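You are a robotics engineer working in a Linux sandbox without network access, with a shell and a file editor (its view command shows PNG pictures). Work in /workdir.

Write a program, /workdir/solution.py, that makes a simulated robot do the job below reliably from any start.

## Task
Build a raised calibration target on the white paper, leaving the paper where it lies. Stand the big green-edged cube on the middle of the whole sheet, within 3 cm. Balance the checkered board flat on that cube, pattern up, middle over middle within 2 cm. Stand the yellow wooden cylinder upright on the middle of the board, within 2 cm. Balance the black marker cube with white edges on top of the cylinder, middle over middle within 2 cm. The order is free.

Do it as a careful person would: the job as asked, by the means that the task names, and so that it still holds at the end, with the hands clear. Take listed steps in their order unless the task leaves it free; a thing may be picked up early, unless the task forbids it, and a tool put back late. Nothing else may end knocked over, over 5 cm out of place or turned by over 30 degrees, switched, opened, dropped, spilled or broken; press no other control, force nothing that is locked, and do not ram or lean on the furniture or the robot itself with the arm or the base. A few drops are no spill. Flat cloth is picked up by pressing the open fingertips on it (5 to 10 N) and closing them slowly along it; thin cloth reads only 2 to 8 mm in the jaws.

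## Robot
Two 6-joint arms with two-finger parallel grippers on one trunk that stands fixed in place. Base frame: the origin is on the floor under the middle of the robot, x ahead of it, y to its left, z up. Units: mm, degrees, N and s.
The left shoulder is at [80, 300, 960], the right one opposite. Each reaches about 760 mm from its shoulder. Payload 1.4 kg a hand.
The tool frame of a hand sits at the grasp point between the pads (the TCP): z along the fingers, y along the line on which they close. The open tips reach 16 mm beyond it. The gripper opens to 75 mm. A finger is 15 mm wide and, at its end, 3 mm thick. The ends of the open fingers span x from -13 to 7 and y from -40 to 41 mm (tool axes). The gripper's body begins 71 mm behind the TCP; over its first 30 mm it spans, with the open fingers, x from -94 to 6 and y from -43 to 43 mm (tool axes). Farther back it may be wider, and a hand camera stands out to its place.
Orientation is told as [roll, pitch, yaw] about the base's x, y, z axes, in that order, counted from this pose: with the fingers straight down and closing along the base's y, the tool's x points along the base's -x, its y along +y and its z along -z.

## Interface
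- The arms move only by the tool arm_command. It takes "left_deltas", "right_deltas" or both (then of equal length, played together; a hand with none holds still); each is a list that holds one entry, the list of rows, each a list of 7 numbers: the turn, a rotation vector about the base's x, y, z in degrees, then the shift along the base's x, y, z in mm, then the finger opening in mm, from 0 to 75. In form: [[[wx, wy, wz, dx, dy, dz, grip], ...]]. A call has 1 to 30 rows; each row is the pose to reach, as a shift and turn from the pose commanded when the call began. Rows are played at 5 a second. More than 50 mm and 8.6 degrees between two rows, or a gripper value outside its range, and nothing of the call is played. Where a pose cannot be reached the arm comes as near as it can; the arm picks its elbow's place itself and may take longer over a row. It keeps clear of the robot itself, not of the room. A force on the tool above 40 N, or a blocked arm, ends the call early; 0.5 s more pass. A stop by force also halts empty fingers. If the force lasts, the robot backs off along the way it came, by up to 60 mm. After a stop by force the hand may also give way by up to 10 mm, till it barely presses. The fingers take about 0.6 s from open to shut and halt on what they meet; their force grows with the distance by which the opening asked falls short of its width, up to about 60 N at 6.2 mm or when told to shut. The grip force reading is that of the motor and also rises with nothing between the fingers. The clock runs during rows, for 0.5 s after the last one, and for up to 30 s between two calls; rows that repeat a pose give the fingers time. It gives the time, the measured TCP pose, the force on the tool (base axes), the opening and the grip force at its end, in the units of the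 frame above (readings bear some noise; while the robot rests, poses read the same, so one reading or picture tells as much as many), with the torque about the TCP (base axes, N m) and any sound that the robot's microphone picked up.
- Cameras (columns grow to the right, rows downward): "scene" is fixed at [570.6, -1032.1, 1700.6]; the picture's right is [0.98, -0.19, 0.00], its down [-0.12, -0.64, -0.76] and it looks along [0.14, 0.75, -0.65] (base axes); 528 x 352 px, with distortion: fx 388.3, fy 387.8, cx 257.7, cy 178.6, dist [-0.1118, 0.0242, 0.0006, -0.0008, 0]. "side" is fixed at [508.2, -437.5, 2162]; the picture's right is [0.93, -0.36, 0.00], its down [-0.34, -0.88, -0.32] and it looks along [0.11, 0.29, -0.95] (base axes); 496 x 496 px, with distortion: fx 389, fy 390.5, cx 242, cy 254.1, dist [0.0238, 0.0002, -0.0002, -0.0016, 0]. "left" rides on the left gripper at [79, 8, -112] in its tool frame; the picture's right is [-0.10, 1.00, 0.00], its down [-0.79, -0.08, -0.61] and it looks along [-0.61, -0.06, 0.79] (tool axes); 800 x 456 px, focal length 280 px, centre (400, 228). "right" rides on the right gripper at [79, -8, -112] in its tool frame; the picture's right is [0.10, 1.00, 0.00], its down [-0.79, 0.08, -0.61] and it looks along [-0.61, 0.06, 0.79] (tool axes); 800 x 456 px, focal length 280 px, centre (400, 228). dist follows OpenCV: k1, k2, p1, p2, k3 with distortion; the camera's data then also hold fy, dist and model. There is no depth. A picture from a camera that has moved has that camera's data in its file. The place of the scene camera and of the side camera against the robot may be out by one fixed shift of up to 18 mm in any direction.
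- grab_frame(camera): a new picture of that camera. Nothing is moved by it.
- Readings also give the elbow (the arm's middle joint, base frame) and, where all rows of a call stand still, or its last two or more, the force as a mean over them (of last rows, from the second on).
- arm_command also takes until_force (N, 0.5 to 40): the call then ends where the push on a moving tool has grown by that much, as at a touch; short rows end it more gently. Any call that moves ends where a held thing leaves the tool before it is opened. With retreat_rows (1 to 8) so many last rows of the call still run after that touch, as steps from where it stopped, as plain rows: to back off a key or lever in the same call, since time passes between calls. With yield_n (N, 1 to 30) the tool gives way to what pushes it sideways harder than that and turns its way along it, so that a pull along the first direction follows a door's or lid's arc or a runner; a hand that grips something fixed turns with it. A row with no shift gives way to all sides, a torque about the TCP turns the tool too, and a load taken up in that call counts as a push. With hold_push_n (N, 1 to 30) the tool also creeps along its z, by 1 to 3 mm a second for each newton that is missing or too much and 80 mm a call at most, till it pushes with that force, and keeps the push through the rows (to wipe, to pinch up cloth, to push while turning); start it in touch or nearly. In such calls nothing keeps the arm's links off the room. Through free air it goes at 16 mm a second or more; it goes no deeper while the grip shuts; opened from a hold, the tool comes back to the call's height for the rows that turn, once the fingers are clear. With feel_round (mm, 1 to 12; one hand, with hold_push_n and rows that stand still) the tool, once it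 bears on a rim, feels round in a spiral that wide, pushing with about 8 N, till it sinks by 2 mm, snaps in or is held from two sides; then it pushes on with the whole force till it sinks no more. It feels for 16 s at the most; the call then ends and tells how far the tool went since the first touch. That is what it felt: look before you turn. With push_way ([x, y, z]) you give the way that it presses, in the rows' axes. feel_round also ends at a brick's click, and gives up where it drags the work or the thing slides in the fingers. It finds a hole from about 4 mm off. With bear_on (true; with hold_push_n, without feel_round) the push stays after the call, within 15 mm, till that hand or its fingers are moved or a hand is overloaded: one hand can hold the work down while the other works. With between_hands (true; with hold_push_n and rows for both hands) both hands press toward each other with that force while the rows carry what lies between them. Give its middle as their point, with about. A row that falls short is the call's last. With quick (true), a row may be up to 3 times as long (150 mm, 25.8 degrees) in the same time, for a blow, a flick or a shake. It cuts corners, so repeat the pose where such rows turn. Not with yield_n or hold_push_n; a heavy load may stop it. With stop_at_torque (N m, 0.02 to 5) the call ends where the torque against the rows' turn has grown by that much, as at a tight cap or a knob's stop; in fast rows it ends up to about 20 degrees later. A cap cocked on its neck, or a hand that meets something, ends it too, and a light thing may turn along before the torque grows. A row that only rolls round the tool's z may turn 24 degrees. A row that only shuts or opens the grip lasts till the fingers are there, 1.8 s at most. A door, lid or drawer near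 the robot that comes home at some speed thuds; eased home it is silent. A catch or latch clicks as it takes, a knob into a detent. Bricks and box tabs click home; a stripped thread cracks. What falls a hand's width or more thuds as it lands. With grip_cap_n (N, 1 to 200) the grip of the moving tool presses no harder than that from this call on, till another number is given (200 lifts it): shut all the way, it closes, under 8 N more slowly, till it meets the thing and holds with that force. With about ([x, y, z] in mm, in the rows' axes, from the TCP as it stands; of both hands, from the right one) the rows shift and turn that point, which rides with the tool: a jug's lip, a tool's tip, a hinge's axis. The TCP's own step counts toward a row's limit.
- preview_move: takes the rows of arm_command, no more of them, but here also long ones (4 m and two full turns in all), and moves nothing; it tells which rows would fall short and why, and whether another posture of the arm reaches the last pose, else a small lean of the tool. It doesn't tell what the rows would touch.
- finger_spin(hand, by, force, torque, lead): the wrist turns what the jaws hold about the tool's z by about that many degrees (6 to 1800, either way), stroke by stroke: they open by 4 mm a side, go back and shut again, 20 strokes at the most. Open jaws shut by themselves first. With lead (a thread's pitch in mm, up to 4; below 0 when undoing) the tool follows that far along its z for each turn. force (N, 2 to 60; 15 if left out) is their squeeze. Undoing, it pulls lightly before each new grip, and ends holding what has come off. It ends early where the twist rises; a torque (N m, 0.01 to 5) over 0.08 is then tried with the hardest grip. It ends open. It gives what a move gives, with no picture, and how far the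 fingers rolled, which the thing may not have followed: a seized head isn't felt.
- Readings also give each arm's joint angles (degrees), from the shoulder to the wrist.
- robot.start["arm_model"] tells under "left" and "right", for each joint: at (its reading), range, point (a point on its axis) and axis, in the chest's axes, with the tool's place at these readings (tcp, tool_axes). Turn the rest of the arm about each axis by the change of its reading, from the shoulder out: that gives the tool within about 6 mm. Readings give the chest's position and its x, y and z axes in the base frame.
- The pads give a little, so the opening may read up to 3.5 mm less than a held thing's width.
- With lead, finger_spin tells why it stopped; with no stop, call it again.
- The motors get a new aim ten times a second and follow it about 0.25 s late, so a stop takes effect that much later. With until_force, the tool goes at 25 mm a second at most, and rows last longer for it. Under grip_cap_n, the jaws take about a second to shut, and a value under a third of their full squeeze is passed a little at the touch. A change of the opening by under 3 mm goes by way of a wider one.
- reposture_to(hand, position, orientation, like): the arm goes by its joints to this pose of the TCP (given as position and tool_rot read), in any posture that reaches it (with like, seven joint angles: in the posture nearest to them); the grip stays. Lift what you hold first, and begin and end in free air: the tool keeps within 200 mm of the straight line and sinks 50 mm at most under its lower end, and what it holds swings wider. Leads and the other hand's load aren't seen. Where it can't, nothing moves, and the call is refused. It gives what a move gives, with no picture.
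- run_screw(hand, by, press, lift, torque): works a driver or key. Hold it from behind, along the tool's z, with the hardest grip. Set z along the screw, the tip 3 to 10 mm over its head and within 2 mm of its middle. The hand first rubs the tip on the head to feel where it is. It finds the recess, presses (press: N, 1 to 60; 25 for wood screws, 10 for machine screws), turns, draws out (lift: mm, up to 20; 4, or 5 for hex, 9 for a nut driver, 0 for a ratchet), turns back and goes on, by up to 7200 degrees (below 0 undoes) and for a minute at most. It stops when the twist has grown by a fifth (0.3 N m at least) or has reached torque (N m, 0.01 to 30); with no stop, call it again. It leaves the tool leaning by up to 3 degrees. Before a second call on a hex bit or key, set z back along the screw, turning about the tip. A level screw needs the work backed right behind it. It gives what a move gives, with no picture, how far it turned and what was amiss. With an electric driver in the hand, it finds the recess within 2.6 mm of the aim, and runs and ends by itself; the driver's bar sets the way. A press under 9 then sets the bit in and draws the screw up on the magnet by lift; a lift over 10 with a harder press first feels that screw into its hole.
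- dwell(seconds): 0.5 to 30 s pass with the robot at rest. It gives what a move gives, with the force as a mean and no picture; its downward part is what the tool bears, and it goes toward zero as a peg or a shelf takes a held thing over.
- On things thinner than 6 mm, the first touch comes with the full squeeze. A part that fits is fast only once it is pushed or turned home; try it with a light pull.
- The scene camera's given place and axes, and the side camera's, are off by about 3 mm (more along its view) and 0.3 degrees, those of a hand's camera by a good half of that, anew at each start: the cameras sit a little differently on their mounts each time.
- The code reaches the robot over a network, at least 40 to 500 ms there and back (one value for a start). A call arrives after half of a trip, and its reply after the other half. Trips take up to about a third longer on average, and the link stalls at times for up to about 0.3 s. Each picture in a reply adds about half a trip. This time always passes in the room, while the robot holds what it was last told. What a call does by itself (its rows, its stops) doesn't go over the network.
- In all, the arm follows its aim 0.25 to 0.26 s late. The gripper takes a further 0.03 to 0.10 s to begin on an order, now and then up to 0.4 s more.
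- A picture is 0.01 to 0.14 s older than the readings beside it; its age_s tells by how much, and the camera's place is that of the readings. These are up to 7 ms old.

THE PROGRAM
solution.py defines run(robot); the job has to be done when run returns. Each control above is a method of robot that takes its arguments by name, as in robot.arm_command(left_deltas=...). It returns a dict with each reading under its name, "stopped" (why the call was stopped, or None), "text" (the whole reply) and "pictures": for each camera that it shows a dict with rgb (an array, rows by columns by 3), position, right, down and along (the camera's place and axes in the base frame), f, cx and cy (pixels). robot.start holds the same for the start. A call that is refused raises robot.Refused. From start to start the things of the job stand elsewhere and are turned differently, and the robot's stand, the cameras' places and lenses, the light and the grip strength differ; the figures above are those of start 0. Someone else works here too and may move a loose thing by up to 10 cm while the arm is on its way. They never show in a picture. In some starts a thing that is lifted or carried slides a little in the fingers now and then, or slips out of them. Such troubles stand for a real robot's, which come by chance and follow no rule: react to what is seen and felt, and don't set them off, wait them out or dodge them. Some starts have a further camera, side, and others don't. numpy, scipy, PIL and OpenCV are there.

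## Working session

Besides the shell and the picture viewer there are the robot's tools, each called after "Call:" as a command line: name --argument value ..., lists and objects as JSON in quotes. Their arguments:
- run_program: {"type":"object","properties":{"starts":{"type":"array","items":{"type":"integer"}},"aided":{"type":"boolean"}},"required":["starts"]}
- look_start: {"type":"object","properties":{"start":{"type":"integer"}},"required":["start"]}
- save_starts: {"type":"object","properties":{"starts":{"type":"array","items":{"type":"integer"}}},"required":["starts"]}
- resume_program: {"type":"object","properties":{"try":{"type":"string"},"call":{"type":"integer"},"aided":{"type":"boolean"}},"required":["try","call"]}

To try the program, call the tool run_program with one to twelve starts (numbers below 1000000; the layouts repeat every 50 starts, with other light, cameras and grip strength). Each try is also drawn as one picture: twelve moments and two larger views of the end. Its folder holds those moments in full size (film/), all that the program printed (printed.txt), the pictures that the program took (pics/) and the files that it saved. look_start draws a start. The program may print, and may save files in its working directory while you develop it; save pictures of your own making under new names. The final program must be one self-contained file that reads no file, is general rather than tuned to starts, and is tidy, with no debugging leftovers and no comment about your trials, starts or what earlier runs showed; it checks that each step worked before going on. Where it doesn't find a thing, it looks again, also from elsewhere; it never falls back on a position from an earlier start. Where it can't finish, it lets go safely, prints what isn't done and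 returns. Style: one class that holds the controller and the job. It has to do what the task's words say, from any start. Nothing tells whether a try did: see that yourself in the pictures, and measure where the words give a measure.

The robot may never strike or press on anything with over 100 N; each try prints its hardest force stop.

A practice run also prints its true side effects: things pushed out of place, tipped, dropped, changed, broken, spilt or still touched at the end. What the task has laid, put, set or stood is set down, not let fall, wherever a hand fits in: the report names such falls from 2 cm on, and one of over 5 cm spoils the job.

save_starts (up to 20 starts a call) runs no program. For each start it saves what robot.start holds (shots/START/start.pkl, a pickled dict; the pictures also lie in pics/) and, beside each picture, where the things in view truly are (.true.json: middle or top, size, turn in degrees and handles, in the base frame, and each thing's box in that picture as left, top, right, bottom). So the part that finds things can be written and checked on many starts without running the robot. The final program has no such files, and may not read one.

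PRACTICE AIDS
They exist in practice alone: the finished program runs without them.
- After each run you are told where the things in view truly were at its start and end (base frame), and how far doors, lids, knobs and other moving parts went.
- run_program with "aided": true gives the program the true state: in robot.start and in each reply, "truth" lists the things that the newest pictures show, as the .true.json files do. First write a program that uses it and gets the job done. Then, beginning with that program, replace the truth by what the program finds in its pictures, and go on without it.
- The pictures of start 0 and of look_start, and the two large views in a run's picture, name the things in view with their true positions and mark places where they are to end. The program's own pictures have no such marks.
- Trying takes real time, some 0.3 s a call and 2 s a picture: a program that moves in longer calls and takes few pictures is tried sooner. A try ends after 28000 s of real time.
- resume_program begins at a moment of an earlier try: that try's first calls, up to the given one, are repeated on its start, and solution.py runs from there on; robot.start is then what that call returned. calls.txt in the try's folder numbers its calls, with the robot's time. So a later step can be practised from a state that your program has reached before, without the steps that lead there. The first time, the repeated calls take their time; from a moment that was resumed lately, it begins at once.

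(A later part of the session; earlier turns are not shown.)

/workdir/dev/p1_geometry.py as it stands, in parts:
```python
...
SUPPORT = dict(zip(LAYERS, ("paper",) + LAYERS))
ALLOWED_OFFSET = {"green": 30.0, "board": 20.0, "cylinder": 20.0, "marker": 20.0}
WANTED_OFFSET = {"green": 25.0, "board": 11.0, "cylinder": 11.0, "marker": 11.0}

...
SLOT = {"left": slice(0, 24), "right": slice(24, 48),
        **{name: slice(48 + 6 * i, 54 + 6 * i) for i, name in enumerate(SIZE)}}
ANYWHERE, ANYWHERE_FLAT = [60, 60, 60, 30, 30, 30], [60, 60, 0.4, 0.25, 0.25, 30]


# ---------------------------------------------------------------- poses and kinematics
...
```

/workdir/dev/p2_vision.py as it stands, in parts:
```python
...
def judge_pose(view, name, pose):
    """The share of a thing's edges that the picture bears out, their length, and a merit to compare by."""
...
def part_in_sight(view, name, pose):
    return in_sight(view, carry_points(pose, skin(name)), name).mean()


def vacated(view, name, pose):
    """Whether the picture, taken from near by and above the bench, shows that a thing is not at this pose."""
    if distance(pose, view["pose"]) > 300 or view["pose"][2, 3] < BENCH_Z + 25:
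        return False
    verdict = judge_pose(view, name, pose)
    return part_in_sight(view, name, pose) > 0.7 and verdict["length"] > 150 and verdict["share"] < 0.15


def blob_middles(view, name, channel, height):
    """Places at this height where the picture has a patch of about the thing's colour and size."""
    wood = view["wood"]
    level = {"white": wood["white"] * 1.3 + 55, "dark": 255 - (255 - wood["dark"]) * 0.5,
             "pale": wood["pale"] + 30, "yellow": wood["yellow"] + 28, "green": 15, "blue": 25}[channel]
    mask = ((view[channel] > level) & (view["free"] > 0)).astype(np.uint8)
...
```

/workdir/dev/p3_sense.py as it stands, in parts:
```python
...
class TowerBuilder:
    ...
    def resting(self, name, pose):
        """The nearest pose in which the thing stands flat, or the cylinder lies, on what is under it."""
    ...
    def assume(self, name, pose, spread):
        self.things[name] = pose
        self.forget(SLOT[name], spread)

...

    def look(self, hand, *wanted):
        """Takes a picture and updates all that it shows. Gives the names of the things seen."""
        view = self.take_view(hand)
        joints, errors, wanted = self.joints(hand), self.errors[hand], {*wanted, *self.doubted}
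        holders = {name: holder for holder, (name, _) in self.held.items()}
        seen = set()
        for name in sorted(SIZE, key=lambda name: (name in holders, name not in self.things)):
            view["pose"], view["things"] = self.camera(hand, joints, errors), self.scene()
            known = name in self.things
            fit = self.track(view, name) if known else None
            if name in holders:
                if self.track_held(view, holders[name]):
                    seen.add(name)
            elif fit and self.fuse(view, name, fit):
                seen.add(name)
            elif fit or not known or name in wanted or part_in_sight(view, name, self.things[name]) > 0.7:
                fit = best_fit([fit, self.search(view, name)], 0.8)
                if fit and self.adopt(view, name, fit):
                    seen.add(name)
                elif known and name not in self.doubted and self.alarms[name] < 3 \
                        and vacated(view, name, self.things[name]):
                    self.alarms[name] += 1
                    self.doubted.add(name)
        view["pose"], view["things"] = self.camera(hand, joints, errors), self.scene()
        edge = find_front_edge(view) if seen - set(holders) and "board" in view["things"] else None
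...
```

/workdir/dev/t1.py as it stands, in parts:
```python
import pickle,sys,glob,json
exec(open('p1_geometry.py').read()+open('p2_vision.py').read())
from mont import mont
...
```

```bash
cd /workdir/dev; cat p6_job.py; cat devwrap.py; cat poptest.py
```

```text
    # ------------------------------------------------------------ finding things

    def look_at(self, point, *wanted, hands=SIDE):
        """Looks at a point with the free hand that sees it best. Gives the names of the things seen."""
        views = {hand: self.viewpoint(hand, point) for hand in hands if hand not in self.held}
        hand = min(views, key=lambda hand: views[hand][1], default=None)
        if hand is None or views[hand][1] == np.inf:
            return set()
        self.travel(hand, views[hand][0])
        return self.look(hand, *wanted)

    def sweep(self, wanted, points):
        """Looks at one point after the other until the wanted things have been seen."""
        missing = set(wanted)
        for point in points:
            if missing:
                missing -= self.look_at(np.array([*point, BENCH_Z + 20][:3]), *missing)
        return missing

    def find(self, name):
        """Looks for a thing where it should be, then round about, then all over the bench."""
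        near = [self.things[name][:3, 3]] if name in self.things else []
        near += [place[:2] + step for place in near for step in ((0, 0), (-90, 0), (0, 110), (0, -110), (110, 0))]
        if self.sweep([name], near + SEARCH_POINTS):
            self.things.pop(name, None)
            raise RuntimeError(f"the {LABEL[name]} is not to be seen")

    def find_edge(self):
        """Measures the bench's front edge, beside the board."""
        nearest = min(pose[0, 3] for pose in self.things.values())
        for ahead, aside in product((0, 50, -50), (0, 120, -80)):
            x = self.edge + 20 if self.edge > NEAREST_EDGE else nearest - 20
            if "edge" in self.look_at(np.array([x - ahead, self.things["board"][1, 3] + aside, BENCH_Z]), "edge"):
                return
        raise RuntimeError("the bench's front edge is not to be seen")

    def survey(self):
        """Raises the hands, then calibrates both arms while they look the bench over."""
        for hand in SIDE:
            self.glide(hand, rise(110) @ self.tool(hand), FAST)
            self.follow(hand, joint_path(self.joints(hand), PARKED[hand]), FAST)
        for hand, side in SIDE.items():
            for x, y in SURVEY_POINTS:
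                self.look_at(np.array([x, y * side, BENCH_Z]), hands=[hand])
            self.park(hand)

    # ------------------------------------------------------------ handling things

    def holds(self, hand, name):
        return -7 < self.width(hand) - GRIP_WIDTH[name] < 6

    def has_moved(self, name, before, tolerance=8):
        step = step_between(before, likest(name, self.things[name], before))
        return max(np.linalg.norm(step[:3]), 1.3 * np.linalg.norm(step[3:])) > tolerance

    def disturbed(self, name, before):
        """Whether the thing, or any other, has left the pose that it has in the scene `before`."""
        return bool(self.doubted) or any(self.has_moved(other, pose, 8 if other == name else 20)
                                         for other, pose in before.items())

    def following(self, name, before):
        """The motion that takes a thing from where it was thought to be to where it is."""
        return likest(name, self.things[name], before) @ inverse(before)

    def close_in(self, hand, name, opening, standoff, tool):
        """Comes down to a thing in stages, looking at each. If anything has been moved, it goes back: False."""
        before, way_back = dict(self.things), []
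        self.park(OTHER[hand])
        self.set_fingers(hand, opening)
        self.travel(hand, self.overhead(hand, standoff))
        if name not in self.look(hand, name):
            if name not in self.look_at(before[name][:3, 3], name, hands=[OTHER[hand]]):
                self.doubted.add(name)
                raise RuntimeError(f"the {LABEL[name]} is not where it was")
            self.park(OTHER[hand])
        for station, tolerance in ((standoff, 4), (tool, 2.5)):
            if not self.disturbed(name, before):
                way_back.insert(0, self.tool(hand))
                self.glide_exactly(hand, self.following(name, before[name]) @ station, SLOW, tolerance)
                self.look(hand, name)
        if not self.disturbed(name, before):
            return True
        for station in way_back:
            self.glide(hand, station, SLOW)
        return False

    def pull_board(self, plan):
        """Draws the board over the front edge."""
        hand, (start, end) = plan["hand"], plan["stroke"]
        hooked = inverse(start @ shift([HOOK_GAP, 0, 0])) @ self.things["board"]
        if not self.close_in(hand, "board", OPEN, rise(18) @ start, start):
            return
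        for tool in [shift([LAST_PULL, 0, 0]) @ end] * (distance(start, end) > 2 * LAST_PULL) + [end]:
            self.glide_exactly(hand, tool, SLOW, 3.5)
            expected = self.resting("board", tool @ hooked)
            self.assume("board", expected, [10, 10, 0.4, 0.25, 0.25, 6])
            if "board" not in self.look(hand, "board") or self.has_moved("board", expected, 20):
                break
        self.doubted.add("board")
        unhooked = shift([6, 0, 2]) @ self.tool(hand)
        self.glide(hand, unhooked, SLOW)
        self.glide(hand, rise(HOOK_LIFT) @ unhooked, SLOW)
        self.find_edge()

    def pick(self, plan):
        """Takes a thing and lifts it; False if something has been moved and the plan is out of date."""
        hand, name, tool = plan["hand"], plan["name"], plan["tool"]
        if not self.close_in(hand, name, APPROACH_WIDTH[name], tool @ rise(10 - BACK_OFF), tool):
            return False
        seat = inverse(self.tool(hand)) @ likest(name, self.things[name], tool @ inverse(plan["grip"]))
        hold = inverse(plan["grip"])
        hold[[0, 2], 3] = seat[[0, 2], 3]
        self.set_fingers(hand, *np.linspace(APPROACH_WIDTH[name], GRIP_WIDTH[name] - 8, 6)[1:], 0, 0)
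        self.held[hand] = name, inverse(hold)
        del self.things[name]
        sunk = max(BENCH_Z - bottom_of(name, self.scene()[name]), 0)
        self.glide(hand, rise(LIFT + sunk) @ self.tool(hand), SLOW)
        if not self.holds(hand, name):
            raise RuntimeError(f"the {LABEL[name]} is not in the fingers")
        return True

    def check_grip(self, hand, *wanted):
        """Sees how the thing sits in the fingers; the other hand looks for what this one cannot see."""
        name = self.held[hand][0]
        if not self.holds(hand, name):
            raise RuntimeError(f"the {LABEL[name]} has left the fingers")
        missing = {name, *wanted} - self.look(hand, *wanted)
        if missing:
            point = self.scene()[name][:3, 3] - [0, 0, 0 if name in missing else 40]
            missing -= self.look_at(point, *wanted, hands=[OTHER[hand]])
        return missing

    def aim(self, hand, targets):
        """The target on which the thing is easiest to set down as it is held, a little aslant if need be."""
        name, grip = self.held[hand]
        axis, leans = ("x", [0, -7, 7, -14, 14, -21, 21]) if name == "board" else ("y", [0, -4, 4])
        grips = grip @ about(axis, leans)
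        ease, poses = self.place_options(hand, name, targets, grips, self.world(hand, parked=True))
        best = np.argmax(np.minimum(ease, 0.3) - 0.015 * np.abs(leans) + (ease > 0))
        return poses[best] @ grips[best] @ inverse(grip) if ease[best] > 0 else None

    def place(self, hand, spare_places=None):
        """Sets the held thing down on the tower or on one of the spare places."""
        name, on_tower = self.held[hand][0], spare_places is None
        wanted, target = [SUPPORT[name]] * on_tower, None
        self.park(OTHER[hand])
        for turn in range(5):
            options = self.tower_targets(name) if on_tower else spare_places
            if turn:
                options = options[[np.argmin([np.linalg.norm(step_between(target, each)) for each in options])]]
            target = self.aim(hand, options)
            if target is None:
                raise RuntimeError(f"the {LABEL[name]} cannot be set down as it is held")
            miss = step_between(self.scene()[name], rise(HOVER) @ target)
            if turn > 1 and np.hypot(*miss[:2]) < 5 and np.linalg.norm(miss[3:]) < 3 or turn == 4:
                break
            if not turn:
                self.travel(hand, within_limits(self.joints_for(hand, rise(LIFT) @ target @ self.held[hand][1])))
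            elif np.hypot(*miss[:2]) < 30:
                self.glide_exactly(hand, rise(HOVER) @ target @ self.held[hand][1], SLOW, 4)
            else:
                raise RuntimeError(f"the place for the {LABEL[name]} has moved")
            missing = self.check_grip(hand, *([] if turn else wanted))
            if missing - {name} or (on_tower and self.next_layer() != name):
                self.doubted.update(wanted)
                raise RuntimeError(f"the {LABEL[SUPPORT[name]]} is not where it was")
        self.set_down(hand, target)
        (self.placings if on_tower else self.relays)[name] += 1

    def set_down(self, hand, target):
        """Lowers the held thing, lets what is under it take its weight, lets go and draws back."""
        name, grip = self.held[hand]
        self.glide(hand, rise(-1.5) @ target @ grip, CREEPING)
        self.glide(hand, self.tool(hand), CREEPING, bearing_load=False)
        if self.scene()[name][2, 3] > target[2, 3] + 5:
            self.glide(hand, target @ grip, CREEPING, bearing_load=False)
        pose = self.scene()[name]
        self.set_fingers(hand, *np.linspace(GRIP_WIDTH[name] - 2, APPROACH_WIDTH[name], 5), APPROACH_WIDTH[name])
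        del self.held[hand]
        self.assume(name, self.resting(name, pose), [4, 4, 0.4, 0.25, 0.25, 4])
        self.doubted.add(name)
        self.fallen.discard(name)
        self.failed_placings = 0
        self.glide(hand, self.tool(hand) @ rise(-BACK_OFF), SLOW)
        self.look(hand)

    # ------------------------------------------------------------ the job

    def burden(self, name):
        """The layer that rests on a thing, if there is one."""
        lower = self.things[name]
        for other, pose in self.things.items():
            if other in LAYERS and other != name and abs(bottom_of(other, pose) - top_of(name, lower)) < 6 \
                    and thing_distance(name, lower, np.r_[pose[:2, 3], lower[2, 3]]) < 3:
                return other
        return None

    def offset(self, name):
        """How far a layer is from the middle of its support; infinite if it does not stand on it."""
        below = SUPPORT.get(name)
        if name not in self.things or below not in self.things:
            return np.inf
        pose, support = likest(name, self.things[name], np.eye(4)), self.things[below]
        offset = float(np.hypot(*(pose - support)[:2, 3]))
        stands = tilt(pose) < 8 and abs(bottom_of(name, pose) - top_of(below, support)) < 6 and offset < 60
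        return offset if stands and (below == "paper" or self.offset(below) < np.inf) else np.inf

    def next_layer(self):
        """The lowest layer that was not set down well enough; the limit is tighter while it is bare."""
        in_hand = [name for name, _ in self.held.values()]
        for name, upper in zip(LAYERS, LAYERS[1:] + (None,)):
            lenient = upper in in_hand or self.offset(upper) < np.inf or self.placings[name] > 2
            if name in self.fallen or self.offset(name) > (ALLOWED_OFFSET if lenient else WANTED_OFFSET)[name]:
                return name
        return None

    def resume_placing(self, hand, next_layer):
        """Goes on with a thing that is still held; after several failures it is put aside for a new grip."""
        name = self.held[hand][0]
        spare_places = self.spare_places(name)
        due = name == next_layer and self.aim(hand, self.tower_targets(name)) is not None
        regrip = self.failed_placings > 2 and self.aim(hand, spare_places) is not None
        if self.failed_placings > 4:
            self.let_go(hand)
        else:
            self.place(hand, None if due and not regrip else spare_places)

    def work(self):
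        """Does one step; False when nothing is left to do."""
        in_hand = [name for name, _ in self.held.values()]
        for name in (*reversed(LAYERS), "paper", "blue"):
            if name in self.things:
                if name in self.doubted and not self.burden(name):
                    self.find(name)
            elif name not in (*in_hand, "blue"):
                self.find(name)
        self.doubted.clear()
        if self.edge == NEAREST_EDGE:
            self.find_edge()
        name = self.next_layer()
        if self.held:
            self.resume_placing(next(iter(self.held)), name)
            return True
        if name is None:
            return False
        plan = self.plan_step(name)
        if plan["ease"] < LEAST_EASE:
            self.fallen.discard(name)
            raise RuntimeError(f"no way to take the {LABEL[name]}")
        if "stroke" in plan:
            self.pull_board(plan)
        elif self.pick(plan):
            self.place(plan["hand"], plan["targets"] if plan.get("relay") else None)
        return True

    def recover(self):
        """After a setback: notes what has left the fingers, draws the hands back and doubts the tower."""
        self.unrest = min(self.unrest + 0.015, 0.1)
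        for hand, (name, _) in list(self.held.items()):
            pose = self.scene()[name]
            if not self.holds(hand, name):
                del self.held[hand]
                self.assume(name, self.resting(name, pose), ANYWHERE_FLAT)
                self.doubted.add(name)
                self.fallen.add(name)
            else:
                self.failed_placings += 1
                if bottom_of(name, pose) < self.level_under(name, pose) + LIFT - 10:
                    self.glide(hand, rise(LIFT - 10) @ self.tool(hand), SLOW)
        if not self.held:
            self.doubted |= {name for name in LAYERS if self.offset(name) < np.inf}
        for step, hand in product((self.withdraw, self.park), SIDE):
            if hand not in self.held:
                self.attempt(step, hand)

    def attempt(self, step, *arguments):
        """Runs a step; gives None and tells why if it meets a setback."""
        try:
            return step(*arguments) is not False
        except (RuntimeError, ValueError, cv2.error, self.robot.Refused) as trouble:
            print(f"Setback: {trouble}.")
            return None

    def let_go(self, hand):
        """Leaves a held thing on a spare place or, failing that, on what is under it well behind the edge."""
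        if hand in self.held:
            self.attempt(self.place, hand, self.spare_places(self.held[hand][0]))
        if hand in self.held:
            name, grip = self.held[hand]
            pose = self.scene()[name]
            pose[0, 3] = max(pose[0, 3], self.edge + 2 * FOOTHOLD)
            self.glide_exactly(hand, pose @ grip, SLOW, 8)
            self.set_down(hand, rise(self.level_under(name, pose) - bottom_of(name, pose)) @ pose)

    def build(self):
        """Works until a last look shows the tower finished, or until nothing helps any more."""
        self.attempt(self.survey)
        checked, setbacks = False, 0
        for _ in range(45):
            busy = self.attempt(self.work)
            if busy is None:
                setbacks += 1
                self.attempt(self.recover)
            if setbacks > 14 or (busy is False and checked):
                break
            checked = busy is False
            if checked:
                self.doubted.update(LAYERS)
        for step, hand in product((self.let_go, self.withdraw, self.park), SIDE):
            self.attempt(step, hand)
        self.report()

    def report(self):
        for name in LAYERS:
            offset, below = self.offset(name), LABEL[SUPPORT[name]]
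            if offset == np.inf:
                print(f"Not done: the {LABEL[name]} is not stacked on the {below}.")
            else:
                verdict = "Done" if offset <= ALLOWED_OFFSET[name] else "Not done"
                print(f"{verdict}: the {LABEL[name]} is {offset:.0f} mm from the middle of the {below}.")


def run(robot):
    TowerBuilder(robot).build()


import pickle, time, traceback
np.set_printoptions(precision=1,suppress=True,linewidth=200)
def true_things(T):
    o={}
    for t in T or []:
        n={'calibration board':'board','marker cube':'marker','wooden cylinder':'cylinder','paper sheet':'paper','test cube':'green'}.get(t['name'])
        if n=='green' and t['size'][0]<50: n='blue' if t['size'][0]>35 else None
        if n: o[n]=t
    return o
class Spy:
    def __init__(s,r): s.r=r; s.start=r.start; s.Refused=r.Refused; s.n=0; s.last=None
    def arm_command(s,**k): s.n+=1; return s.r.arm_command(**k)
    def reposture_to(s,**k): s.n+=1; return s.r.reposture_to(**k)
    def grab_frame(s,**k): s.n+=1; s.last=s.r.grab_frame(**k); return s.last
class Dev(TowerBuilder):
    def report(s): print('offsets',np.array([s.offset(n) for n in LAYERS]))
    log=[]; k=0
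    def say(s,*a): print('[%d %.0fs]'%(s.robot.n,s.reading['time_s']),*a,file=open('log.txt','a'))
    def attempt(s,step,*a):
        def logged():
            try: return step(*a)
            except RuntimeError as e: s.say('Setback',e); raise
        return super().attempt(logged)
    def take_view(s,hand):
        s.view=super().take_view(hand)
        return s.view
    def follow(s,hand,path,speed,bearing_load=True):
        q0=s.joints(hand); a0=arm_joints(inverse(FOOT[hand])@s.command[hand])
        try: super().follow(hand,path,speed,bearing_load)
        finally:
            s.log.append(dict(hand=hand,path=path,speed=speed,q0=q0,a0=a0,q=s.joints(hand),a=arm_joints(inverse(FOOT[hand])@s.command[hand]),held=s.held.get(hand),sag=s.sag[hand].copy(),bl=bearing_load,raw=s.reading[hand+'_joint angles'],n=s.robot.n))
            pickle.dump(s.log,open('moves.pkl','wb'))
    def play(s,hand,poses,openings):
        t=super().play(hand,poses,openings)
        if t: s.say('TROUBLE',t,len(poses),[l for l in s.reading['text'].split('\n') if 'reach' in l or 'sound' in l or 'hear' in l])
        return t
    def restate(s,hand,pose):
        t=s.reading['time_s']; m=s.measured[hand]; super().restate(hand,pose); s.say('RESTATE',hand,'dt %.1f'%(s.reading['time_s']-t),'moved',step_between(m,s.measured[hand]),'dev',step_between(s.measured[hand],pose),s.reading['stopped'])
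    def look(s,hand,*w):
        import copy
        state=copy.deepcopy({k:v for k,v in s.__dict__.items() if k not in ('robot','view','reading')}); state['reading']={k:v for k,v in s.reading.items() if k!='pictures'}
        held=dict(s.held); seen=super().look(hand,*w); T=true_things(s.robot.last.get('truth')); sc=s.scene(); o=''
        for n in SIZE:
            if n in seen:
                o+=' '+n[:3]
                if n in T: o+=str(sc[n][:3,3]-T[n]['centre'])+('t%d/%s'%(tilt(likest(n,sc[n],np.eye(4))),T[n].get('tilt')) if T[n].get('tilt') else '')
        for h,(n,g) in s.held.items(): o+=' grip%s'%step_between(inverse(held[h][1]),inverse(g))
        if 'edge' in seen: o+=' edge %.1f'%s.edge
        pic=s.robot.last['pictures'][hand]; im=pic['rgb'].copy()
        for n,p in sc.items():
            for j,(ch,e) in enumerate(edge_sets(s.view,n,p)):
                for u in project(s.view,e[:,:3])[0] if len(e) else []: cv2.circle(im,(int(round(u[0])),int(round(u[1]))),0,((255,0,0) if n in seen else (0,0,255)),-1)
        cv2.putText(im,'%d %s'%(s.k,hand),(5,445),0,.7,(255,255,0),2)
        cv2.imwrite('look%02d.jpg'%s.k,im[:,:,::-1],[cv2.IMWRITE_JPEG_QUALITY,92])
        pickle.dump(dict(state=state,hand=hand,wanted=w,pic=pic,truth=T),open('look%02d.pkl'%s.k,'wb'))
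        s.say('look%d'%s.k,hand[0],o); s.k+=1
        return seen
    def tell(s,tag,hand,tool):
        s.say('  ',tag,hand[0],'miss',step_between(tool,s.tool(hand)),'F',np.array(s.reading[hand+'_ft_force']).round(),'w',s.width(hand),'at',tool[:3,3].round(),'el %d'%s.joints(hand)[2])
    def glide(s,hand,tool,speed,bearing_load=True): super().glide(hand,tool,speed,bearing_load); s.tell('glide' if bearing_load else 'unload',hand,tool)
    def travel(s,hand,goal,may_clear=True): super().travel(hand,goal,may_clear); s.tell('travel',hand,s.links(hand,goal)[-1])
    def set_fingers(s,hand,*o): super().set_fingers(hand,*o); s.say('   fingers',hand[0],o[-1],s.width(hand),s.reading[hand+'_grip_force'])
    def plan_step(s,name):
        p=super().plan_step(name)
        if 'hand' not in p: s.say('NO PLAN',name); return p
        t=p['stroke'][0] if 'stroke' in p else p['tool']
        s.say('PLAN',p['name'],'pull' if 'stroke' in p else 'relay' if p.get('relay') else 'direct',p['hand'],'ease %.2f pitch %d heading %d'%(p['ease'],np.degrees(np.arccos(-t[2,2])),bearing(t[:3,2])),'offsets',np.array([s.offset(n) for n in LAYERS]),'grip',p['grip'][:3,3] if 'grip' in p else '')
        return p
def run(robot):
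    b=Dev(Spy(robot))
    b.build()
    b.say('END offsets',np.array([b.offset(n) for n in LAYERS]))

class Pop(Dev):
    def tr(s,hand):
        TowerBuilder.look(s,hand); T=true_things(s.robot.last.get('truth')); return T.get('green'),T.get('paper')
    def set_down(s,hand,target):
        if s.held[hand][0]!='green' or np.hypot(*(target[:2,3]-s.things['paper'][:2,3]))>40: return super().set_down(hand,target)
        rng=s.rng; home=target; ideal=s.held[hand][1]
        while s.count<30:
            policy=s.count%2; s.count+=1
            name,grip=s.held[hand]
            target=nudged(home,[*rng.uniform(-14,6,1),*rng.uniform(-14,14,1),0,0,0,rng.uniform(-6,6)])
            s.glide_exactly(hand,rise(HOVER)@target@grip,SLOW,4)
            a,pa=s.tr(hand); name,grip=s.held[hand]
            if policy==0:
                s.glide(hand, rise(-1.5) @ target @ grip, CREEPING)
                s.glide(hand, s.tool(hand), CREEPING, bearing_load=False)
                if s.scene()[name][2, 3] > target[2, 3] + 5: s.glide(hand, target @ grip, CREEPING, bearing_load=False)
            else:
                for _ in range(3):
                    s.glide(hand, target @ grip, CREEPING)
                    if s.scene()[name][2, 3] < target[2, 3] + 1: break
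            pose=s.scene()[name]; t0=s.tool(hand)
            for cap in (4,1):
                s.note(s.robot.arm_command(**{hand+'_deltas':[[[0]*7]*4]},grip_cap_n=cap))
            t2=s.tool(hand); ww=s.width(hand)
            s.set_fingers(hand, *np.linspace(GRIP_WIDTH[name] - 2, APPROACH_WIDTH[name], 5), APPROACH_WIDTH[name])
            s.note(s.robot.arm_command(**{hand+'_deltas':[[[0]*6+[75]]]},grip_cap_n=200))
            del s.held[hand]
            s.assume(name, s.resting(name, pose), [4, 4, 0.4, 0.25, 0.25, 4])
            t1=s.tool(hand); b,pb=s.tr(hand)
            d=np.array(b['centre'])[:2]-a['centre'][:2] if a and b else np.array([99,99])
            print('POP?',policy,'gap %.1f'%(pose[2,3]-target[2,3]),'d',d,'|%d|'%np.hypot(*d),'tilt',a and a.get('tilt',0),b and b.get('tilt',0),'dp',np.array(pb['centre'])[:2]-pa['centre'][:2] if pa and pb else '','tool',step_between(t0,t2)[:3],step_between(t2,t1)[:3],ww,file=open('pops.txt','a'))
            if s.has_moved(name,pose,9) or s.count>=30: break
            s.glide_exactly(hand,likest(name,s.things[name],target)@ideal,SLOW,2.5)
            s.set_fingers(hand, *np.linspace(APPROACH_WIDTH[name], GRIP_WIDTH[name] - 8, 6)[1:], 0, 0)
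            s.held[hand]=name,ideal; del s.things[name]
            s.glide(hand,rise(20)@s.tool(hand),SLOW)
        s.doubted.add('green'); s.fallen.add('green')
        s.glide(hand, s.tool(hand) @ rise(-BACK_OFF), SLOW)
        s.look(hand)
    def next_layer(s): return 'green' if s.count<30 else None
def run(robot):
    b=Pop(Spy(robot)); b.count=0; b.rng=np.random.default_rng(int(robot.start['left_position'][0]*10))
    b.build()
```

```bash
cd /workdir/dev; for f in load.py b1.py c12.py c13.py c14.py pops.py; do echo "== $f"; cat $f; done; ls ../runs; nproc
```

```text
== load.py
import pickle,sys,glob,json,time,os
D=os.path.dirname(os.path.abspath(__file__)) if '__file__' in globals() else '/workdir/dev'
exec(compile(''.join(open(f).read() for f in sorted(glob.glob('/workdir/dev/p[0-9]_*.py'))),'/workdir/v/all.py','exec'))
open('/workdir/v/all.py','w').write(''.join(open(f).read() for f in sorted(glob.glob('/workdir/dev/p[0-9]_*.py'))))
np.set_printoptions(precision=1,suppress=True,linewidth=170)
from mont import mont
def true_things(T):
    o={}
    for t in T:
        n={'calibration board':'board','marker cube':'marker','wooden cylinder':'cylinder','paper sheet':'paper','test cube':'green'}.get(t['name'])
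        if n=='green' and t['size'][0]<50: n='blue' if t['size'][0]>35 else None
        if n=='paper':
            c=np.array(t['own_corners']); d=c[1]-c[0]+c[2]-c[3]; o[n]=shift(np.r_[t['centre'][:2],860.25])@about('z',bearing(d))
        elif n: o[n]=shift(t['centre'])@about('z',t.get('yaw',0))
    return o
def layout(n):
    T=[]
    for f in glob.glob(f'/workdir/shots/{n}/pics/*.true.json'):
        j=json.load(open(f)); T+=j if isinstance(j,list) else j.get('things',j.get('truth'))
    return true_things(T)
def draw(rgb,view,things):
    im=cv2.resize(rgb,None,fx=2,fy=2,interpolation=cv2.INTER_CUBIC)
    for n,p in things.items():
        for k,(ch,e) in enumerate(edge_sets(view,n,p)):
            if len(e):
                for u in project(view,e[:,:3])[0]: cv2.circle(im,(int(u[0]*2+1),int(u[1]*2+1)),1,(255,0,0) if k==0 else (0,0,255),-1)
    return im
class R: pass
def restore(f,k=None):
    if k is not None: f=f'/workdir/runs/{f}/look{k:02d}.pkl'
    d=pickle.load(open(f,'rb')); b=TowerBuilder.__new__(TowerBuilder); b.__dict__.update(d['state']); r=R(); r.grab_frame=lambda camera:{'pictures':{camera:d['pic']}}; b.robot=r; b.note(b.reading) if 'measured' not in d['state'] else 0
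    return b,d
def viewof(b,d):
    h=d['hand']; v=b.take_view(h); v['pose']=b.camera(h,b.joints(h),b.errors[h]); v['things']=b.scene(); return v
def crop(v,rgb,n,p,size=520,reach=4,label=''):
    u=project(v,carry_points(p,corners(n)))[0]; c=(u.min(0)+u.max(0))/2; h=np.ptp(u,axis=0).max()/2+14; z=size/2/h
    M=np.array([[z,0,size/2-z*c[0]],[0,z,size/2-z*c[1]]]); im=cv2.warpAffine(rgb,M,(size,size),flags=cv2.INTER_CUBIC)
    for ch,e in edge_sets(v,n,p):
        if len(e):
            f=match_edges(v,ch,e,reach)[0]; px=project(v,e[:,:3])[0]
            for q,o,nn in zip(px,f,e[:,3:5]):
                a=tuple((M@[*q,1]).round().astype(int).tolist()); cv2.circle(im,a,1,(0,0,255) if np.isfinite(o) else (255,0,0),-1)
                if np.isfinite(o): cv2.circle(im,tuple((M@[*(q+nn*o),1]).round().astype(int).tolist()),1,(0,255,0),-1)
    j=judge_pose(v,n,p); cv2.putText(im,'%s s%.2f m%.2f'%(label,j['share'],j['merit']),(4,size-8),0,.6,(255,0,255),2)
    return im
== b1.py
# replay of stored looks with the present vision code
exec(open('load.py').read())
from multiprocessing import Pool
cv2.setNumThreads(1)
def one(f):
    b,d=restore(f); before=b.scene(); held={n:h for h,(n,g) in b.held.items()}; g0=dict(b.held); tv=b.take_view; V={}
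    def take(h): V['v']=tv(h); return V['v']
    b.take_view=take; t=time.time(); seen=b.look(d['hand'],*d['wanted']); t=time.time()-t; v=V['v']; sc=b.scene(); T=d['truth']
    err={n:sc[n][:3,3]-T[n]['centre'] for n in seen if n in T}
    o=[]
    for n in sc:
        part=part_in_sight(v,n,sc[n]); dist=distance(sc[n],v['pose'])
        if n not in seen and not (n=="board" and held.get(n)==d["hand"]) and (n in held or n in d['wanted'] or part>0.7 and dist<350 and n in LAYERS): o.append('MISS %s%s(%.1f,%d)'%(n,'*'*(n in held),part,dist))
    return f,d['hand'],err,held,o,t,{n:(tilt(likest(n,sc[n],np.eye(4))),T[n].get('tilt',0),distance(sc[n],v['pose'])) for n in err}
if __name__=='__main__':
    fs=sorted(f for r in sys.argv[1:] for f in glob.glob(f'/workdir/runs/{r}/look*.pkl'))
    with Pool(2) as p: res=p.map(one,fs)
    gauge={}; stats={}
    for f,h,err,held,o,t,tl in res:
        run=f.split('/')[-2]; k=int(f[-6:-4]) if f[-7]=='k' else int(f[-7:-4]); ref=[e for n,e in err.items() if n in ('board','green','paper','marker') and n not in held]
        if ref: gauge[run]=np.mean(ref,0)*[1,1,0]
        if k<8: continue
        for n,e in err.items():
            e=e-gauge[run]; stats.setdefault(n+'*'*(n in held),[]).append(np.r_[e,abs(tl[n][0]-tl[n][1])])
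            if n!='blue' and (np.linalg.norm(e)>4.5 or abs(tl[n][0]-tl[n][1])>3): o.append('OFF %s%s %s t%d/%d d%d'%(n,'*'*(n in held),e,*tl[n]))
        if o: print(run,k,h[0],' '.join(o))
    for n,e in sorted(stats.items()): e=np.array(e); print(n,len(e),'mean',e.mean(0),'sd',e.std(0))
    print('time',np.percentile([r[5] for r in res],[50,90,100]))
== c12.py
# wanted things that a look did not see: how much of them should have been visible, and had they really moved?
exec(open('load.py').read())
import re
for r in sorted(glob.glob('/workdir/runs/0[23][0-9]_*')):
    if os.path.basename(r)[:3] not in('020','026','027','030'): continue
    for line in open(r+'/log.txt'):
        m=re.match(r'\[\d+ \d+s\] look(\d+) (.)(.*)',line)
        if not m: continue
        k=int(m.group(1)); b,d=restore(os.path.basename(r),k)
        for n in d['wanted']:
            if n in SIZE and n in b.things and n[:3] not in m.group(3):
                v=viewof(b,d); p=b.things[n]; j=judge_pose(v,n,p); T=d['truth'].get(n)
                err=np.hypot(*(p[:2,3]-T['centre'][:2])) if T else -1
                print(os.path.basename(r),k,n,'err %3d'%err,'len %4d share %.2f part %.2f dist %3d camz %3d'%(j['length'],j['share'],part_in_sight(v,n,p),distance(p,v['pose']),v['pose'][2,3]-BENCH_Z),'vacated' if vacated(v,n,p) else '','doubted' if n in b.doubted else '')
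== c13.py
# margins of checker aliases against the tracked fit
exec(open('load.py').read())
from multiprocessing import Pool
cv2.setNumThreads(1)
def one(f):
    b,d=restore(f)
    if 'board' not in b.things or not d['truth'] or 'board' not in d['truth']: return
    v=viewof(b,d); fit=b.track(v,'board')
    if not fit: return
    T=d['truth']; g=[b.things[n][:2,3]-T[n]['centre'][:2] for n in ('paper','green','marker') if n in T and n in b.things]
    g=np.median(g,0) if g else np.zeros(2)
    spread=b.expected_spread(v,'board',fit['pose'],[4,4,2,2,2,3])
    t=time.time()
    al=[fit_pose(v,'board',fit['pose']@s,spread,4) for s in CHECKER_ALIASES if np.abs(s-np.eye(4)).max()>1e-6]
    t=time.time()-t
    a=best_fit(al,0.7)
    e=lambda x:np.hypot(*(x['pose'][:2,3]-T['board']['centre'][:2]-g))
    return f,e(fit),fit['share'],fit['merit'],(e(a),a['share'],a['merit']) if a else None,t,part_in_sight(v,'board',fit['pose'])
if __name__=='__main__':
    fs=sorted(f for r in ('020','026','027','030') for f in glob.glob(f'/workdir/runs/{r}_*/look*.pkl'))
    with Pool(2) as p: res=[r for r in p.map(one,fs) if r]
    print(len(res),'time',np.percentile([r[5] for r in res],[50,100]))
    for f,e,s,m,a,t,part in res:
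        if a and (a[2]>m-0.08 or e>18): print(f[14:],'fit e%.0f s%.2f m%.2f'%(e,s,m),'alias e%.0f s%.2f m%.2f'%a,'margin %.2f part %.2f'%(a[2]-m,part))
== c14.py
# green placings: truth before and after the release, with the moves between
exec(open('load.py').read())
import re
for r in sorted(glob.glob('/workdir/runs/0[123][0-9]_*')):
    if int(os.path.basename(r)[:3])<18 or not os.path.exists(r+'/log.txt'): continue
    L=open(r+'/log.txt').read().split('\n'); last=None
    for i,line in enumerate(L):
        m=re.match(r'\[\d+ \d+s\] look(\d+) (.)(.*)',line)
        if not m: continue
        k=int(m.group(1)); d=pickle.load(open(r+'/look%02d.pkl'%k,'rb'))
        held=[n for n,g in d['state']['held'].values()]
        if last and 'green' not in held and d['truth'] and 'green' in d['truth'] and 'green' in last[1]['truth']:
            a,b=last[1]['truth'],d['truth']; seg=L[last[0]+1:i]
            if any('unload' in s for s in seg) and 'paper' in a and 'paper' in b and np.hypot(*(np.array(a['green']['centre'])-a['paper']['centre'])[:2])<40:
                h,(n,g)=list(last[1]['state']['held'].items())[0]
                pitch=np.degrees(np.arccos(abs(g[2,2])))
                print(os.path.basename(r),k,h[0],'pitch %2d'%pitch,'grip',g[:3,3].round(),'z0',a['green']['centre'][2],'t',a['green'].get('tilt',0),'dg',np.array(b['green']['centre'])[:2]-a['green']['centre'][:2],'dp',np.array(b['paper']['centre'])[:2]-a['paper']['centre'][:2],' | '.join(re.sub(r'.*miss|w \d.*','',s) for s in seg if 'miss' in s)[:150])
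        last=(i,d) if 'green' in held and d['truth'] else None
== pops.py
import glob,re,collections,sys,numpy as np
n=collections.Counter(); rows=[]
for f in sorted(glob.glob(f'/workdir/runs/{sys.argv[1]}_*/pops.txt')):
    for i,l in enumerate(open(f)):
        p=int(l.split()[1]); d=int(re.search(r'\|(\d+)\|',l).group(1)); n[p,'all']+=1; g=float(l.split()[3])
        t=re.search(r'tilt (\S+) (\S+)',l).groups()
        flip=t[0]!='None' and t[1]!='None' and abs(float(t[0])-float(t[1]))>20
        rows.append((p,g,d>10 or flip))
        if d>10 or flip: n[p,'pop']+=1; print(f[14:26],i,l.strip())
print(n)
R=np.array(rows,float)
for p in np.unique(R[:,0]):
    print(p,[(a,int(((R[:,0]==p)&(R[:,1]>=a)&(R[:,1]<b)).sum()),int(R[(R[:,0]==p)&(R[:,1]>=a)&(R[:,1]<b),2].sum())) for a,b in ((-10,-2),(-2,-1),(-1,0),(0,1),(1,2),(2,3),(3,4),(4,10))])
003_start0
004_start0
005_start1
005_start14
005_start3
006_start7
007_start0
008_start0
008_start1
009_start1
009_start2
009_start5
009_start7
010_start7
011_start10
011_start19
011_start22
011_start3
011_start4
011_start5
011_start7
011_start8
012_start10
013_start10
014_start10
014_start13
014_start16
014_start17
014_start18
014_start20
014_start21
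014_start22
014_start26
014_start29
015_start0
016_start10
017_start10
018_start10
019_start10
019_start11
019_start12
019_start14
019_start15
019_start23
019_start50
019_start51
019_start52
019_start6
019_start60
019_start9
020_start24
020_start25
020_start27
020_start28
020_start29
020_start53
020_start54
020_start55
020_start57
020_start6
020_start69
020_start72
021_start27
022_start27
023_start27
024_start27
025_start100
025_start101
025_start102
025_start103
025_start104
025_start105
025_start106
025_start108
025_start111
025_start113
025_start116
025_start117
026_start107
026_start119
026_start122
026_start151
026_start158
026_start162
026_start164
026_start167
026_start170
026_start173
026_start176
027_start101
027_start102
027_start103
027_start106
027_start116
027_start118
027_start121
027_start123
027_start124
027_start125
027_start127
027_start128
028_start157
028_start160
029_start157
030_start205
030_start207
030_start210
030_start219
030_start257
030_start269
031_start27
032_start27
033_start27
034_start27
035_start27
036_start250
036_start251
036_start252
036_start253
036_start254
036_start255
036_start256
036_start258
036_start259
036_start261
036_start262
036_start263
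037_start27
038_start250
038_start251
038_start252
038_start253
038_start254
038_start255
038_start256
038_start258
038_start259
038_start262
038_start263
2
```

```bash
cd /workdir/dev; mkdir -p old6; cp p[0-9]_*.py old6/
python - <<'E'
import re
def sub(f,a,b):
    s=open(f).read(); assert s.count(a)==1,(f,a,s.count(a)); open(f,'w').write(s.replace(a,b))
sub('p2_vision.py','''    verdict = judge_pose(view, name, pose)
    return part_in_sight(view, name, pose) > 0.7 and verdict["length"] > 150 and verdict["share"] < 0.15
''','''    verdict = judge_pose(view, name, pose)
    return verdict["share"] < 0.15 and verdict["length"] > (150 if part_in_sight(view, name, pose) > 0.7 else 1500)


def borne_out(view, name, pose):
    """Whether the picture agrees with a pose, even if it shows too little for a fit."""
    verdict = judge_pose(view, name, pose)
    return verdict["share"] > 0.7 and verdict["length"] > 40
''')
sub('p3_sense.py','''            elif fit or not known or name in wanted or part_in_sight(view, name, self.things[name]) > 0.7:
''','''            elif fit or not known or self.missed(view, name, name in wanted):
''')
sub('p3_sense.py','''    def look(self, hand, *wanted):
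''','''    def missed(self, view, name, wanted):
        """Whether a thing for which no fit was found has to be searched for in this picture."""
        pose = self.things[name]
        return (wanted or part_in_sight(view, name, pose) > 0.7) and not borne_out(view, name, pose)

    def look(self, hand, *wanted):
''')
sub('p6_job.py','''        self.assume(name, self.resting(name, pose), [4, 4, 0.4, 0.25, 0.25, 4])
        self.doubted.add(name)
        self.fallen.discard(name)
''','''        self.assume(name, self.resting(name, pose), [4, 4, 0.4, 0.25, 0.25, 4])
        support = SLOT[SUPPORT[name]]
        self.covariance[support, support] += np.diag(np.square(JOSTLE))
        self.doubted.add(name)
        self.fallen.discard(name)
''')
sub('p1_geometry.py','''ANYWHERE, ANYWHERE_FLAT = [60, 60, 60, 30, 30, 30], [60, 60, 0.4, 0.25, 0.25, 30]
''','''ANYWHERE, ANYWHERE_FLAT = [60, 60, 60, 30, 30, 30], [60, 60, 0.4, 0.25, 0.25, 30]
JOSTLE = [2, 2, 0, 0, 0, 1]  # How far a thing may be shifted when another is set on it.
''')
sub('p1_geometry.py','"green": 25.0, "board": 11.0','"green": 22.0, "board": 11.0')
E
timeout 550 python c12.py
```

```text
020_start24 38 cylinder err   1 len  195 share 0.00 part 0.28 dist 152 camz 187  
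020_start25 43 marker err   8 len  403 share 0.00 part 1.00 dist 134 camz   6  
020_start25 47 marker err   8 len  406 share 0.43 part 1.00 dist 134 camz   7  
020_start28 25 green err   9 len    0 share 0.00 part 0.05 dist 426 camz 304  
020_start28 38 marker err   9 len  393 share 0.00 part 1.00 dist 134 camz -12  
020_start28 42 marker err   9 len  388 share 0.19 part 1.00 dist 136 camz -12  
020_start28 45 marker err   9 len  386 share 0.24 part 1.00 dist 136 camz -12  
020_start28 48 marker err   9 len  389 share 0.18 part 1.00 dist 135 camz -11  
020_start29 27 board err   5 len    0 share 0.00 part 0.91 dist 234 camz  37  
020_start29 28 board err   5 len    0 share 0.00 part 0.94 dist 189 camz  31  
020_start54 21 board err   9 len    0 share 0.00 part 0.94 dist 236 camz  35  
020_start54 22 board err   9 len    0 share 0.00 part 0.94 dist 188 camz  31  
020_start54 43 marker err   8 len  384 share 0.26 part 1.00 dist 138 camz -14  
020_start57 43 cylinder err  10 len  449 share 0.00 part 1.00 dist 135 camz -17  
020_start57 47 cylinder err  10 len  456 share 0.00 part 1.00 dist 133 camz -16  
020_start57 51 cylinder err  10 len  445 share 0.00 part 1.00 dist 135 camz -18  
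020_start57 55 cylinder err  10 len  448 share 0.00 part 1.00 dist 135 camz -16  
020_start57 56 board err  11 len    0 share 0.00 part 0.73 dist 126 camz  87  
020_start57 68 marker err  11 len  310 share 0.38 part 1.00 dist 180 camz -24  
020_start57 69 marker err  11 len  594 share 0.00 part 1.00 dist 139 camz -33  
020_start57 72 marker err  12 len  304 share 0.60 part 1.00 dist 183 camz -24  
020_start57 73 marker err  12 len  615 share 0.00 part 1.00 dist 134 camz -30  
020_start57 77 marker err  12 len  596 share 0.00 part 1.00 dist 138 camz -34  
020_start57 80 marker err  12 len  306 share 0.68 part 1.00 dist 181 camz -23  
020_start57 81 marker err  12 len  597 share 0.07 part 1.00 dist 138 camz -33  
020_start6 21 board err   4 len    0 share 0.00 part 0.93 dist 237 camz  34  
020_start6 22 board err   4 len    0 share 0.00 part 0.91 dist 187 camz  28  
020_start6 24 green err   9 len    0 share 0.00 part 0.09 dist 431 camz 307  
020_start6 30 board err   8 len    0 share 0.00 part 1.00 dist 240 camz  77  
020_start6 31 board err   8 len    0 share 0.00 part 1.00 dist 193 camz  77  
020_start69 43 cylinder err   2 len  449 share 0.00 part 1.00 dist 135 camz -17  
020_start69 47 cylinder err   2 len  453 share 0.00 part 1.00 dist 134 camz -16  
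020_start69 51 cylinder err   2 len  452 share 0.00 part 1.00 dist 134 camz -16  
020_start69 55 cylinder err   1 len  452 share 0.00 part 1.00 dist 134 camz -17  
020_start69 56 board err   3 len   25 share 0.00 part 0.63 dist 126 camz  89  
020_start69 62 marker err   2 len  462 share 0.35 part 1.00 dist 178 camz -45  
020_start69 63 marker err   2 len  624 share 0.35 part 1.00 dist 134 camz -47  
020_start72 23 board err  13 len    0 share 0.00 part 0.93 dist 236 camz  36  
020_start72 24 board err  13 len    0 share 0.00 part 0.91 dist 187 camz  31  
026_start107 38 cylinder err   9 len  453 share 0.00 part 1.00 dist 133 camz -16  
026_start107 39 board err  11 len  631 share 0.02 part 0.67 dist 126 camz  89  
026_start107 53 marker err  10 len  606 share 0.00 part 1.00 dist 136 camz -32  
026_start119 43 cylinder err   0 len  444 share 0.00 part 1.00 dist 136 camz -17  
026_start119 44 board err   2 len    0 share 0.00 part 0.83 dist 128 camz  83  
026_start119 49 marker err   2 len  448 share 0.30 part 1.00 dist 183 camz -49  
026_start119 50 marker err   2 len  600 share 0.33 part 1.00 dist 139 camz -50  
026_start122 21 board err  11 len    0 share 0.00 part 0.93 dist 235 camz  38  
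026_start122 22 board err  11 len    0 share 0.00 part 0.94 dist 188 camz  31  
026_start158 38 marker err   5 len  394 share 0.57 part 1.00 dist 134 camz -10  
026_start162 21 board err   6 len    0 share 0.00 part 0.80 dist 225 camz  36  
026_start162 22 board err   6 len    0 share 0.00 part 0.80 dist 176 camz  29  
026_start162 37 marker err   6 len  387 share 0.29 part 1.00 dist 136 camz -13  
026_start164 36 cylinder err  54 len  361 share 0.00 part 1.00 dist 183 camz  68 vacated 
026_start167 29 board err  14 len    0 share 0.00 part 0.80 dist 230 camz  37  
026_start167 30 board err  14 len    0 share 0.00 part 0.80 dist 179 camz  30  
026_start173 21 board err   2 len    0 share 0.00 part 0.93 dist 235 camz  36  
026_start173 22 board err   2 len    0 share 0.00 part 0.91 dist 187 camz  30  
026_start173 24 green err   4 len    0 share 0.00 part 0.03 dist 429 camz 305  
026_start176 24 green err   6 len    0 share 0.00 part 0.05 dist 428 camz 305  
027_start101 27 board err   3 len    0 share 0.00 part 0.93 dist 236 camz  36  
027_start101 28 board err   3 len    0 share 0.00 part 0.93 dist 188 camz  29  
027_start101 36 board err   5 len   68 share 0.25 part 0.10 dist 116 camz 113  
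027_start101 40 board err  94 len 3324 share 0.11 part 0.59 dist  63 camz  36 vacated 
027_start101 42 board err  94 len 1303 share 0.03 part 0.96 dist 251 camz 218 vacated doubted
027_start101 43 board err  94 len 1259 share 0.03 part 0.96 dist 262 camz 231 vacated doubted
027_start101 55 green err   6 len  123 share 0.58 part 0.25 dist 350 camz 260  
027_start102 34 cylinder err 142 len  270 share 0.00 part 1.00 dist 247 camz 217 vacated doubted
027_start102 50 marker err   6 len  501 share 0.02 part 1.00 dist 137 camz -16  
027_start103 12 paper err  56 len  652 share 0.00 part 0.55 dist 160 camz  83  
027_start103 13 paper err  56 len  522 share 0.01 part 0.75 dist 381 camz 200  
027_start106 21 board err   5 len    0 share 0.00 part 0.80 dist 225 camz  35  
027_start106 22 board err   5 len    0 share 0.00 part 0.80 dist 175 camz  29  
027_start106 24 green err   8 len    0 share 0.00 part 0.11 dist 428 camz 305  
027_start116 24 green err   7 len    0 share 0.00 part 0.03 dist 427 camz 304  
027_start118 34 board err  14 len 1110 share 0.09 part 0.90 dist 249 camz 172 vacated doubted
027_start118 35 board err  14 len  915 share 0.05 part 0.93 dist 314 camz 219  doubted
027_start118 36 board err  14 len  814 share 0.09 part 0.81 dist 314 camz 227  doubted
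027_start118 37 board err  14 len 1182 share 0.08 part 0.79 dist 301 camz 218  doubted
027_start118 38 board err  14 len 1299 share 0.04 part 0.93 dist 257 camz 179 vacated doubted
027_start118 39 board err  14 len 1117 share 0.05 part 0.51 dist 231 camz 185  doubted
027_start118 40 board err  14 len 1125 share 0.09 part 0.70 dist 384 camz 205  doubted
027_start118 41 board err  14 len 1202 share 0.14 part 0.46 dist 283 camz 180  doubted
027_start118 42 board err  14 len  644 share 0.09 part 0.16 dist 255 camz 144  doubted
027_start118 43 board err  14 len  484 share 0.12 part 0.69 dist 408 camz 205  doubted
027_start118 44 board err  14 len  819 share 0.02 part 0.91 dist 292 camz 152 vacated doubted
027_start118 45 board err  14 len 1278 share 0.04 part 0.63 dist 240 camz 185  doubted
027_start118 46 board err  14 len    0 share 0.00 part 0.00 dist 571 camz 245  doubted
027_start118 47 board err  14 len  646 share 0.07 part 0.71 dist 501 camz 209  doubted
027_start118 48 board err  14 len  319 share 0.03 part 0.13 dist 478 camz 185  doubted
027_start118 49 board err  14 len 1032 share 0.13 part 0.93 dist 410 camz 226  doubted
027_start118 50 board err  14 len  857 share 0.11 part 0.94 dist 376 camz 153  doubted
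027_start118 51 board err  14 len 1337 share 0.06 part 0.51 dist 294 camz 184  doubted
027_start118 52 board err  14 len    0 share 0.00 part 0.00 dist 637 camz 227  doubted
027_start118 53 board err  14 len    0 share 0.00 part 0.00 dist 538 camz 207  doubted
027_start118 54 board err  14 len    0 share 0.00 part 0.00 dist 588 camz 186  doubted
027_start121 22 board err   3 len    0 share 0.00 part 0.80 dist 179 camz  28  
027_start121 24 green err   4 len    2 share 0.00 part 0.02 dist 430 camz 303  
027_start123 21 board err   2 len    0 share 0.00 part 0.91 dist 235 camz  34  
027_start123 22 board err   2 len    0 share 0.00 part 0.93 dist 189 camz  27  
027_start123 24 green err   5 len    0 share 0.00 part 0.03 dist 427 camz 303  
027_start124 36 board err   3 len    0 share 0.00 part 0.40 dist 129 camz  88  
027_start125 47 marker err   8 len  518 share 0.13 part 1.00 dist 133 camz -15  
027_start127 16 board err  55 len 2043 share 0.07 part 0.51 dist 113 camz 114 vacated 
027_start127 17 board err  55 len 2444 share 0.01 part 0.57 dist  99 camz  99 vacated 
027_start128 27 board err   9 len    0 share 0.00 part 0.91 dist 236 camz  36  
027_start128 28 board err   9 len    0 share 0.00 part 0.91 dist 188 camz  32  
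027_start128 29 board err  15 len 1115 share 0.12 part 1.00 dist 253 camz 171 vacated doubted
027_start128 34 board err  23 len 3214 share 0.15 part 0.70 dist  80 camz  37  
027_start128 41 paper err  18 len  670 share 0.03 part 0.54 dist 153 camz  63  
027_start128 54 green err   9 len    0 share 0.00 part 0.02 dist 433 camz 305  
030_start205 24 green err   1 len    0 share 0.00 part 0.08 dist 428 camz 305  
030_start207 29 board err  14 len    0 share 0.00 part 0.80 dist 224 camz  35  
030_start207 30 board err  14 len   54 share 0.00 part 0.80 dist 174 camz  31  
030_start207 32 green err  11 len    0 share 0.00 part 0.00 dist 520 camz 298  
030_start207 56 marker err  11 len  285 share 0.50 part 1.00 dist 182 camz -11  
030_start207 57 marker err  11 len  523 share 0.00 part 1.00 dist 136 camz -21  
030_start210 12 green err  16 len  521 share 0.24 part 0.78 dist 217 camz 110  
030_start210 20 board err  71 len 2125 share 0.00 part 0.57 dist 117 camz 116 vacated 
030_start210 21 board err  72 len 2746 share 0.00 part 0.60 dist 102 camz  99 vacated 
030_start210 32 green err  14 len   24 share 0.18 part 0.34 dist 521 camz 351  
030_start219 48 marker err   1 len  440 share 0.33 part 1.00 dist 186 camz -49  
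030_start219 49 marker err   1 len  594 share 0.10 part 1.00 dist 140 camz -50  
030_start257 57 marker err  16 len  617 share 0.00 part 1.00 dist 134 camz -28  
030_start269 46 marker err   4 len  443 share 0.53 part 1.00 dist 185 camz -49  
030_start269 47 marker err   4 len  585 share 0.19 part 1.00 dist 142 camz -52  
```

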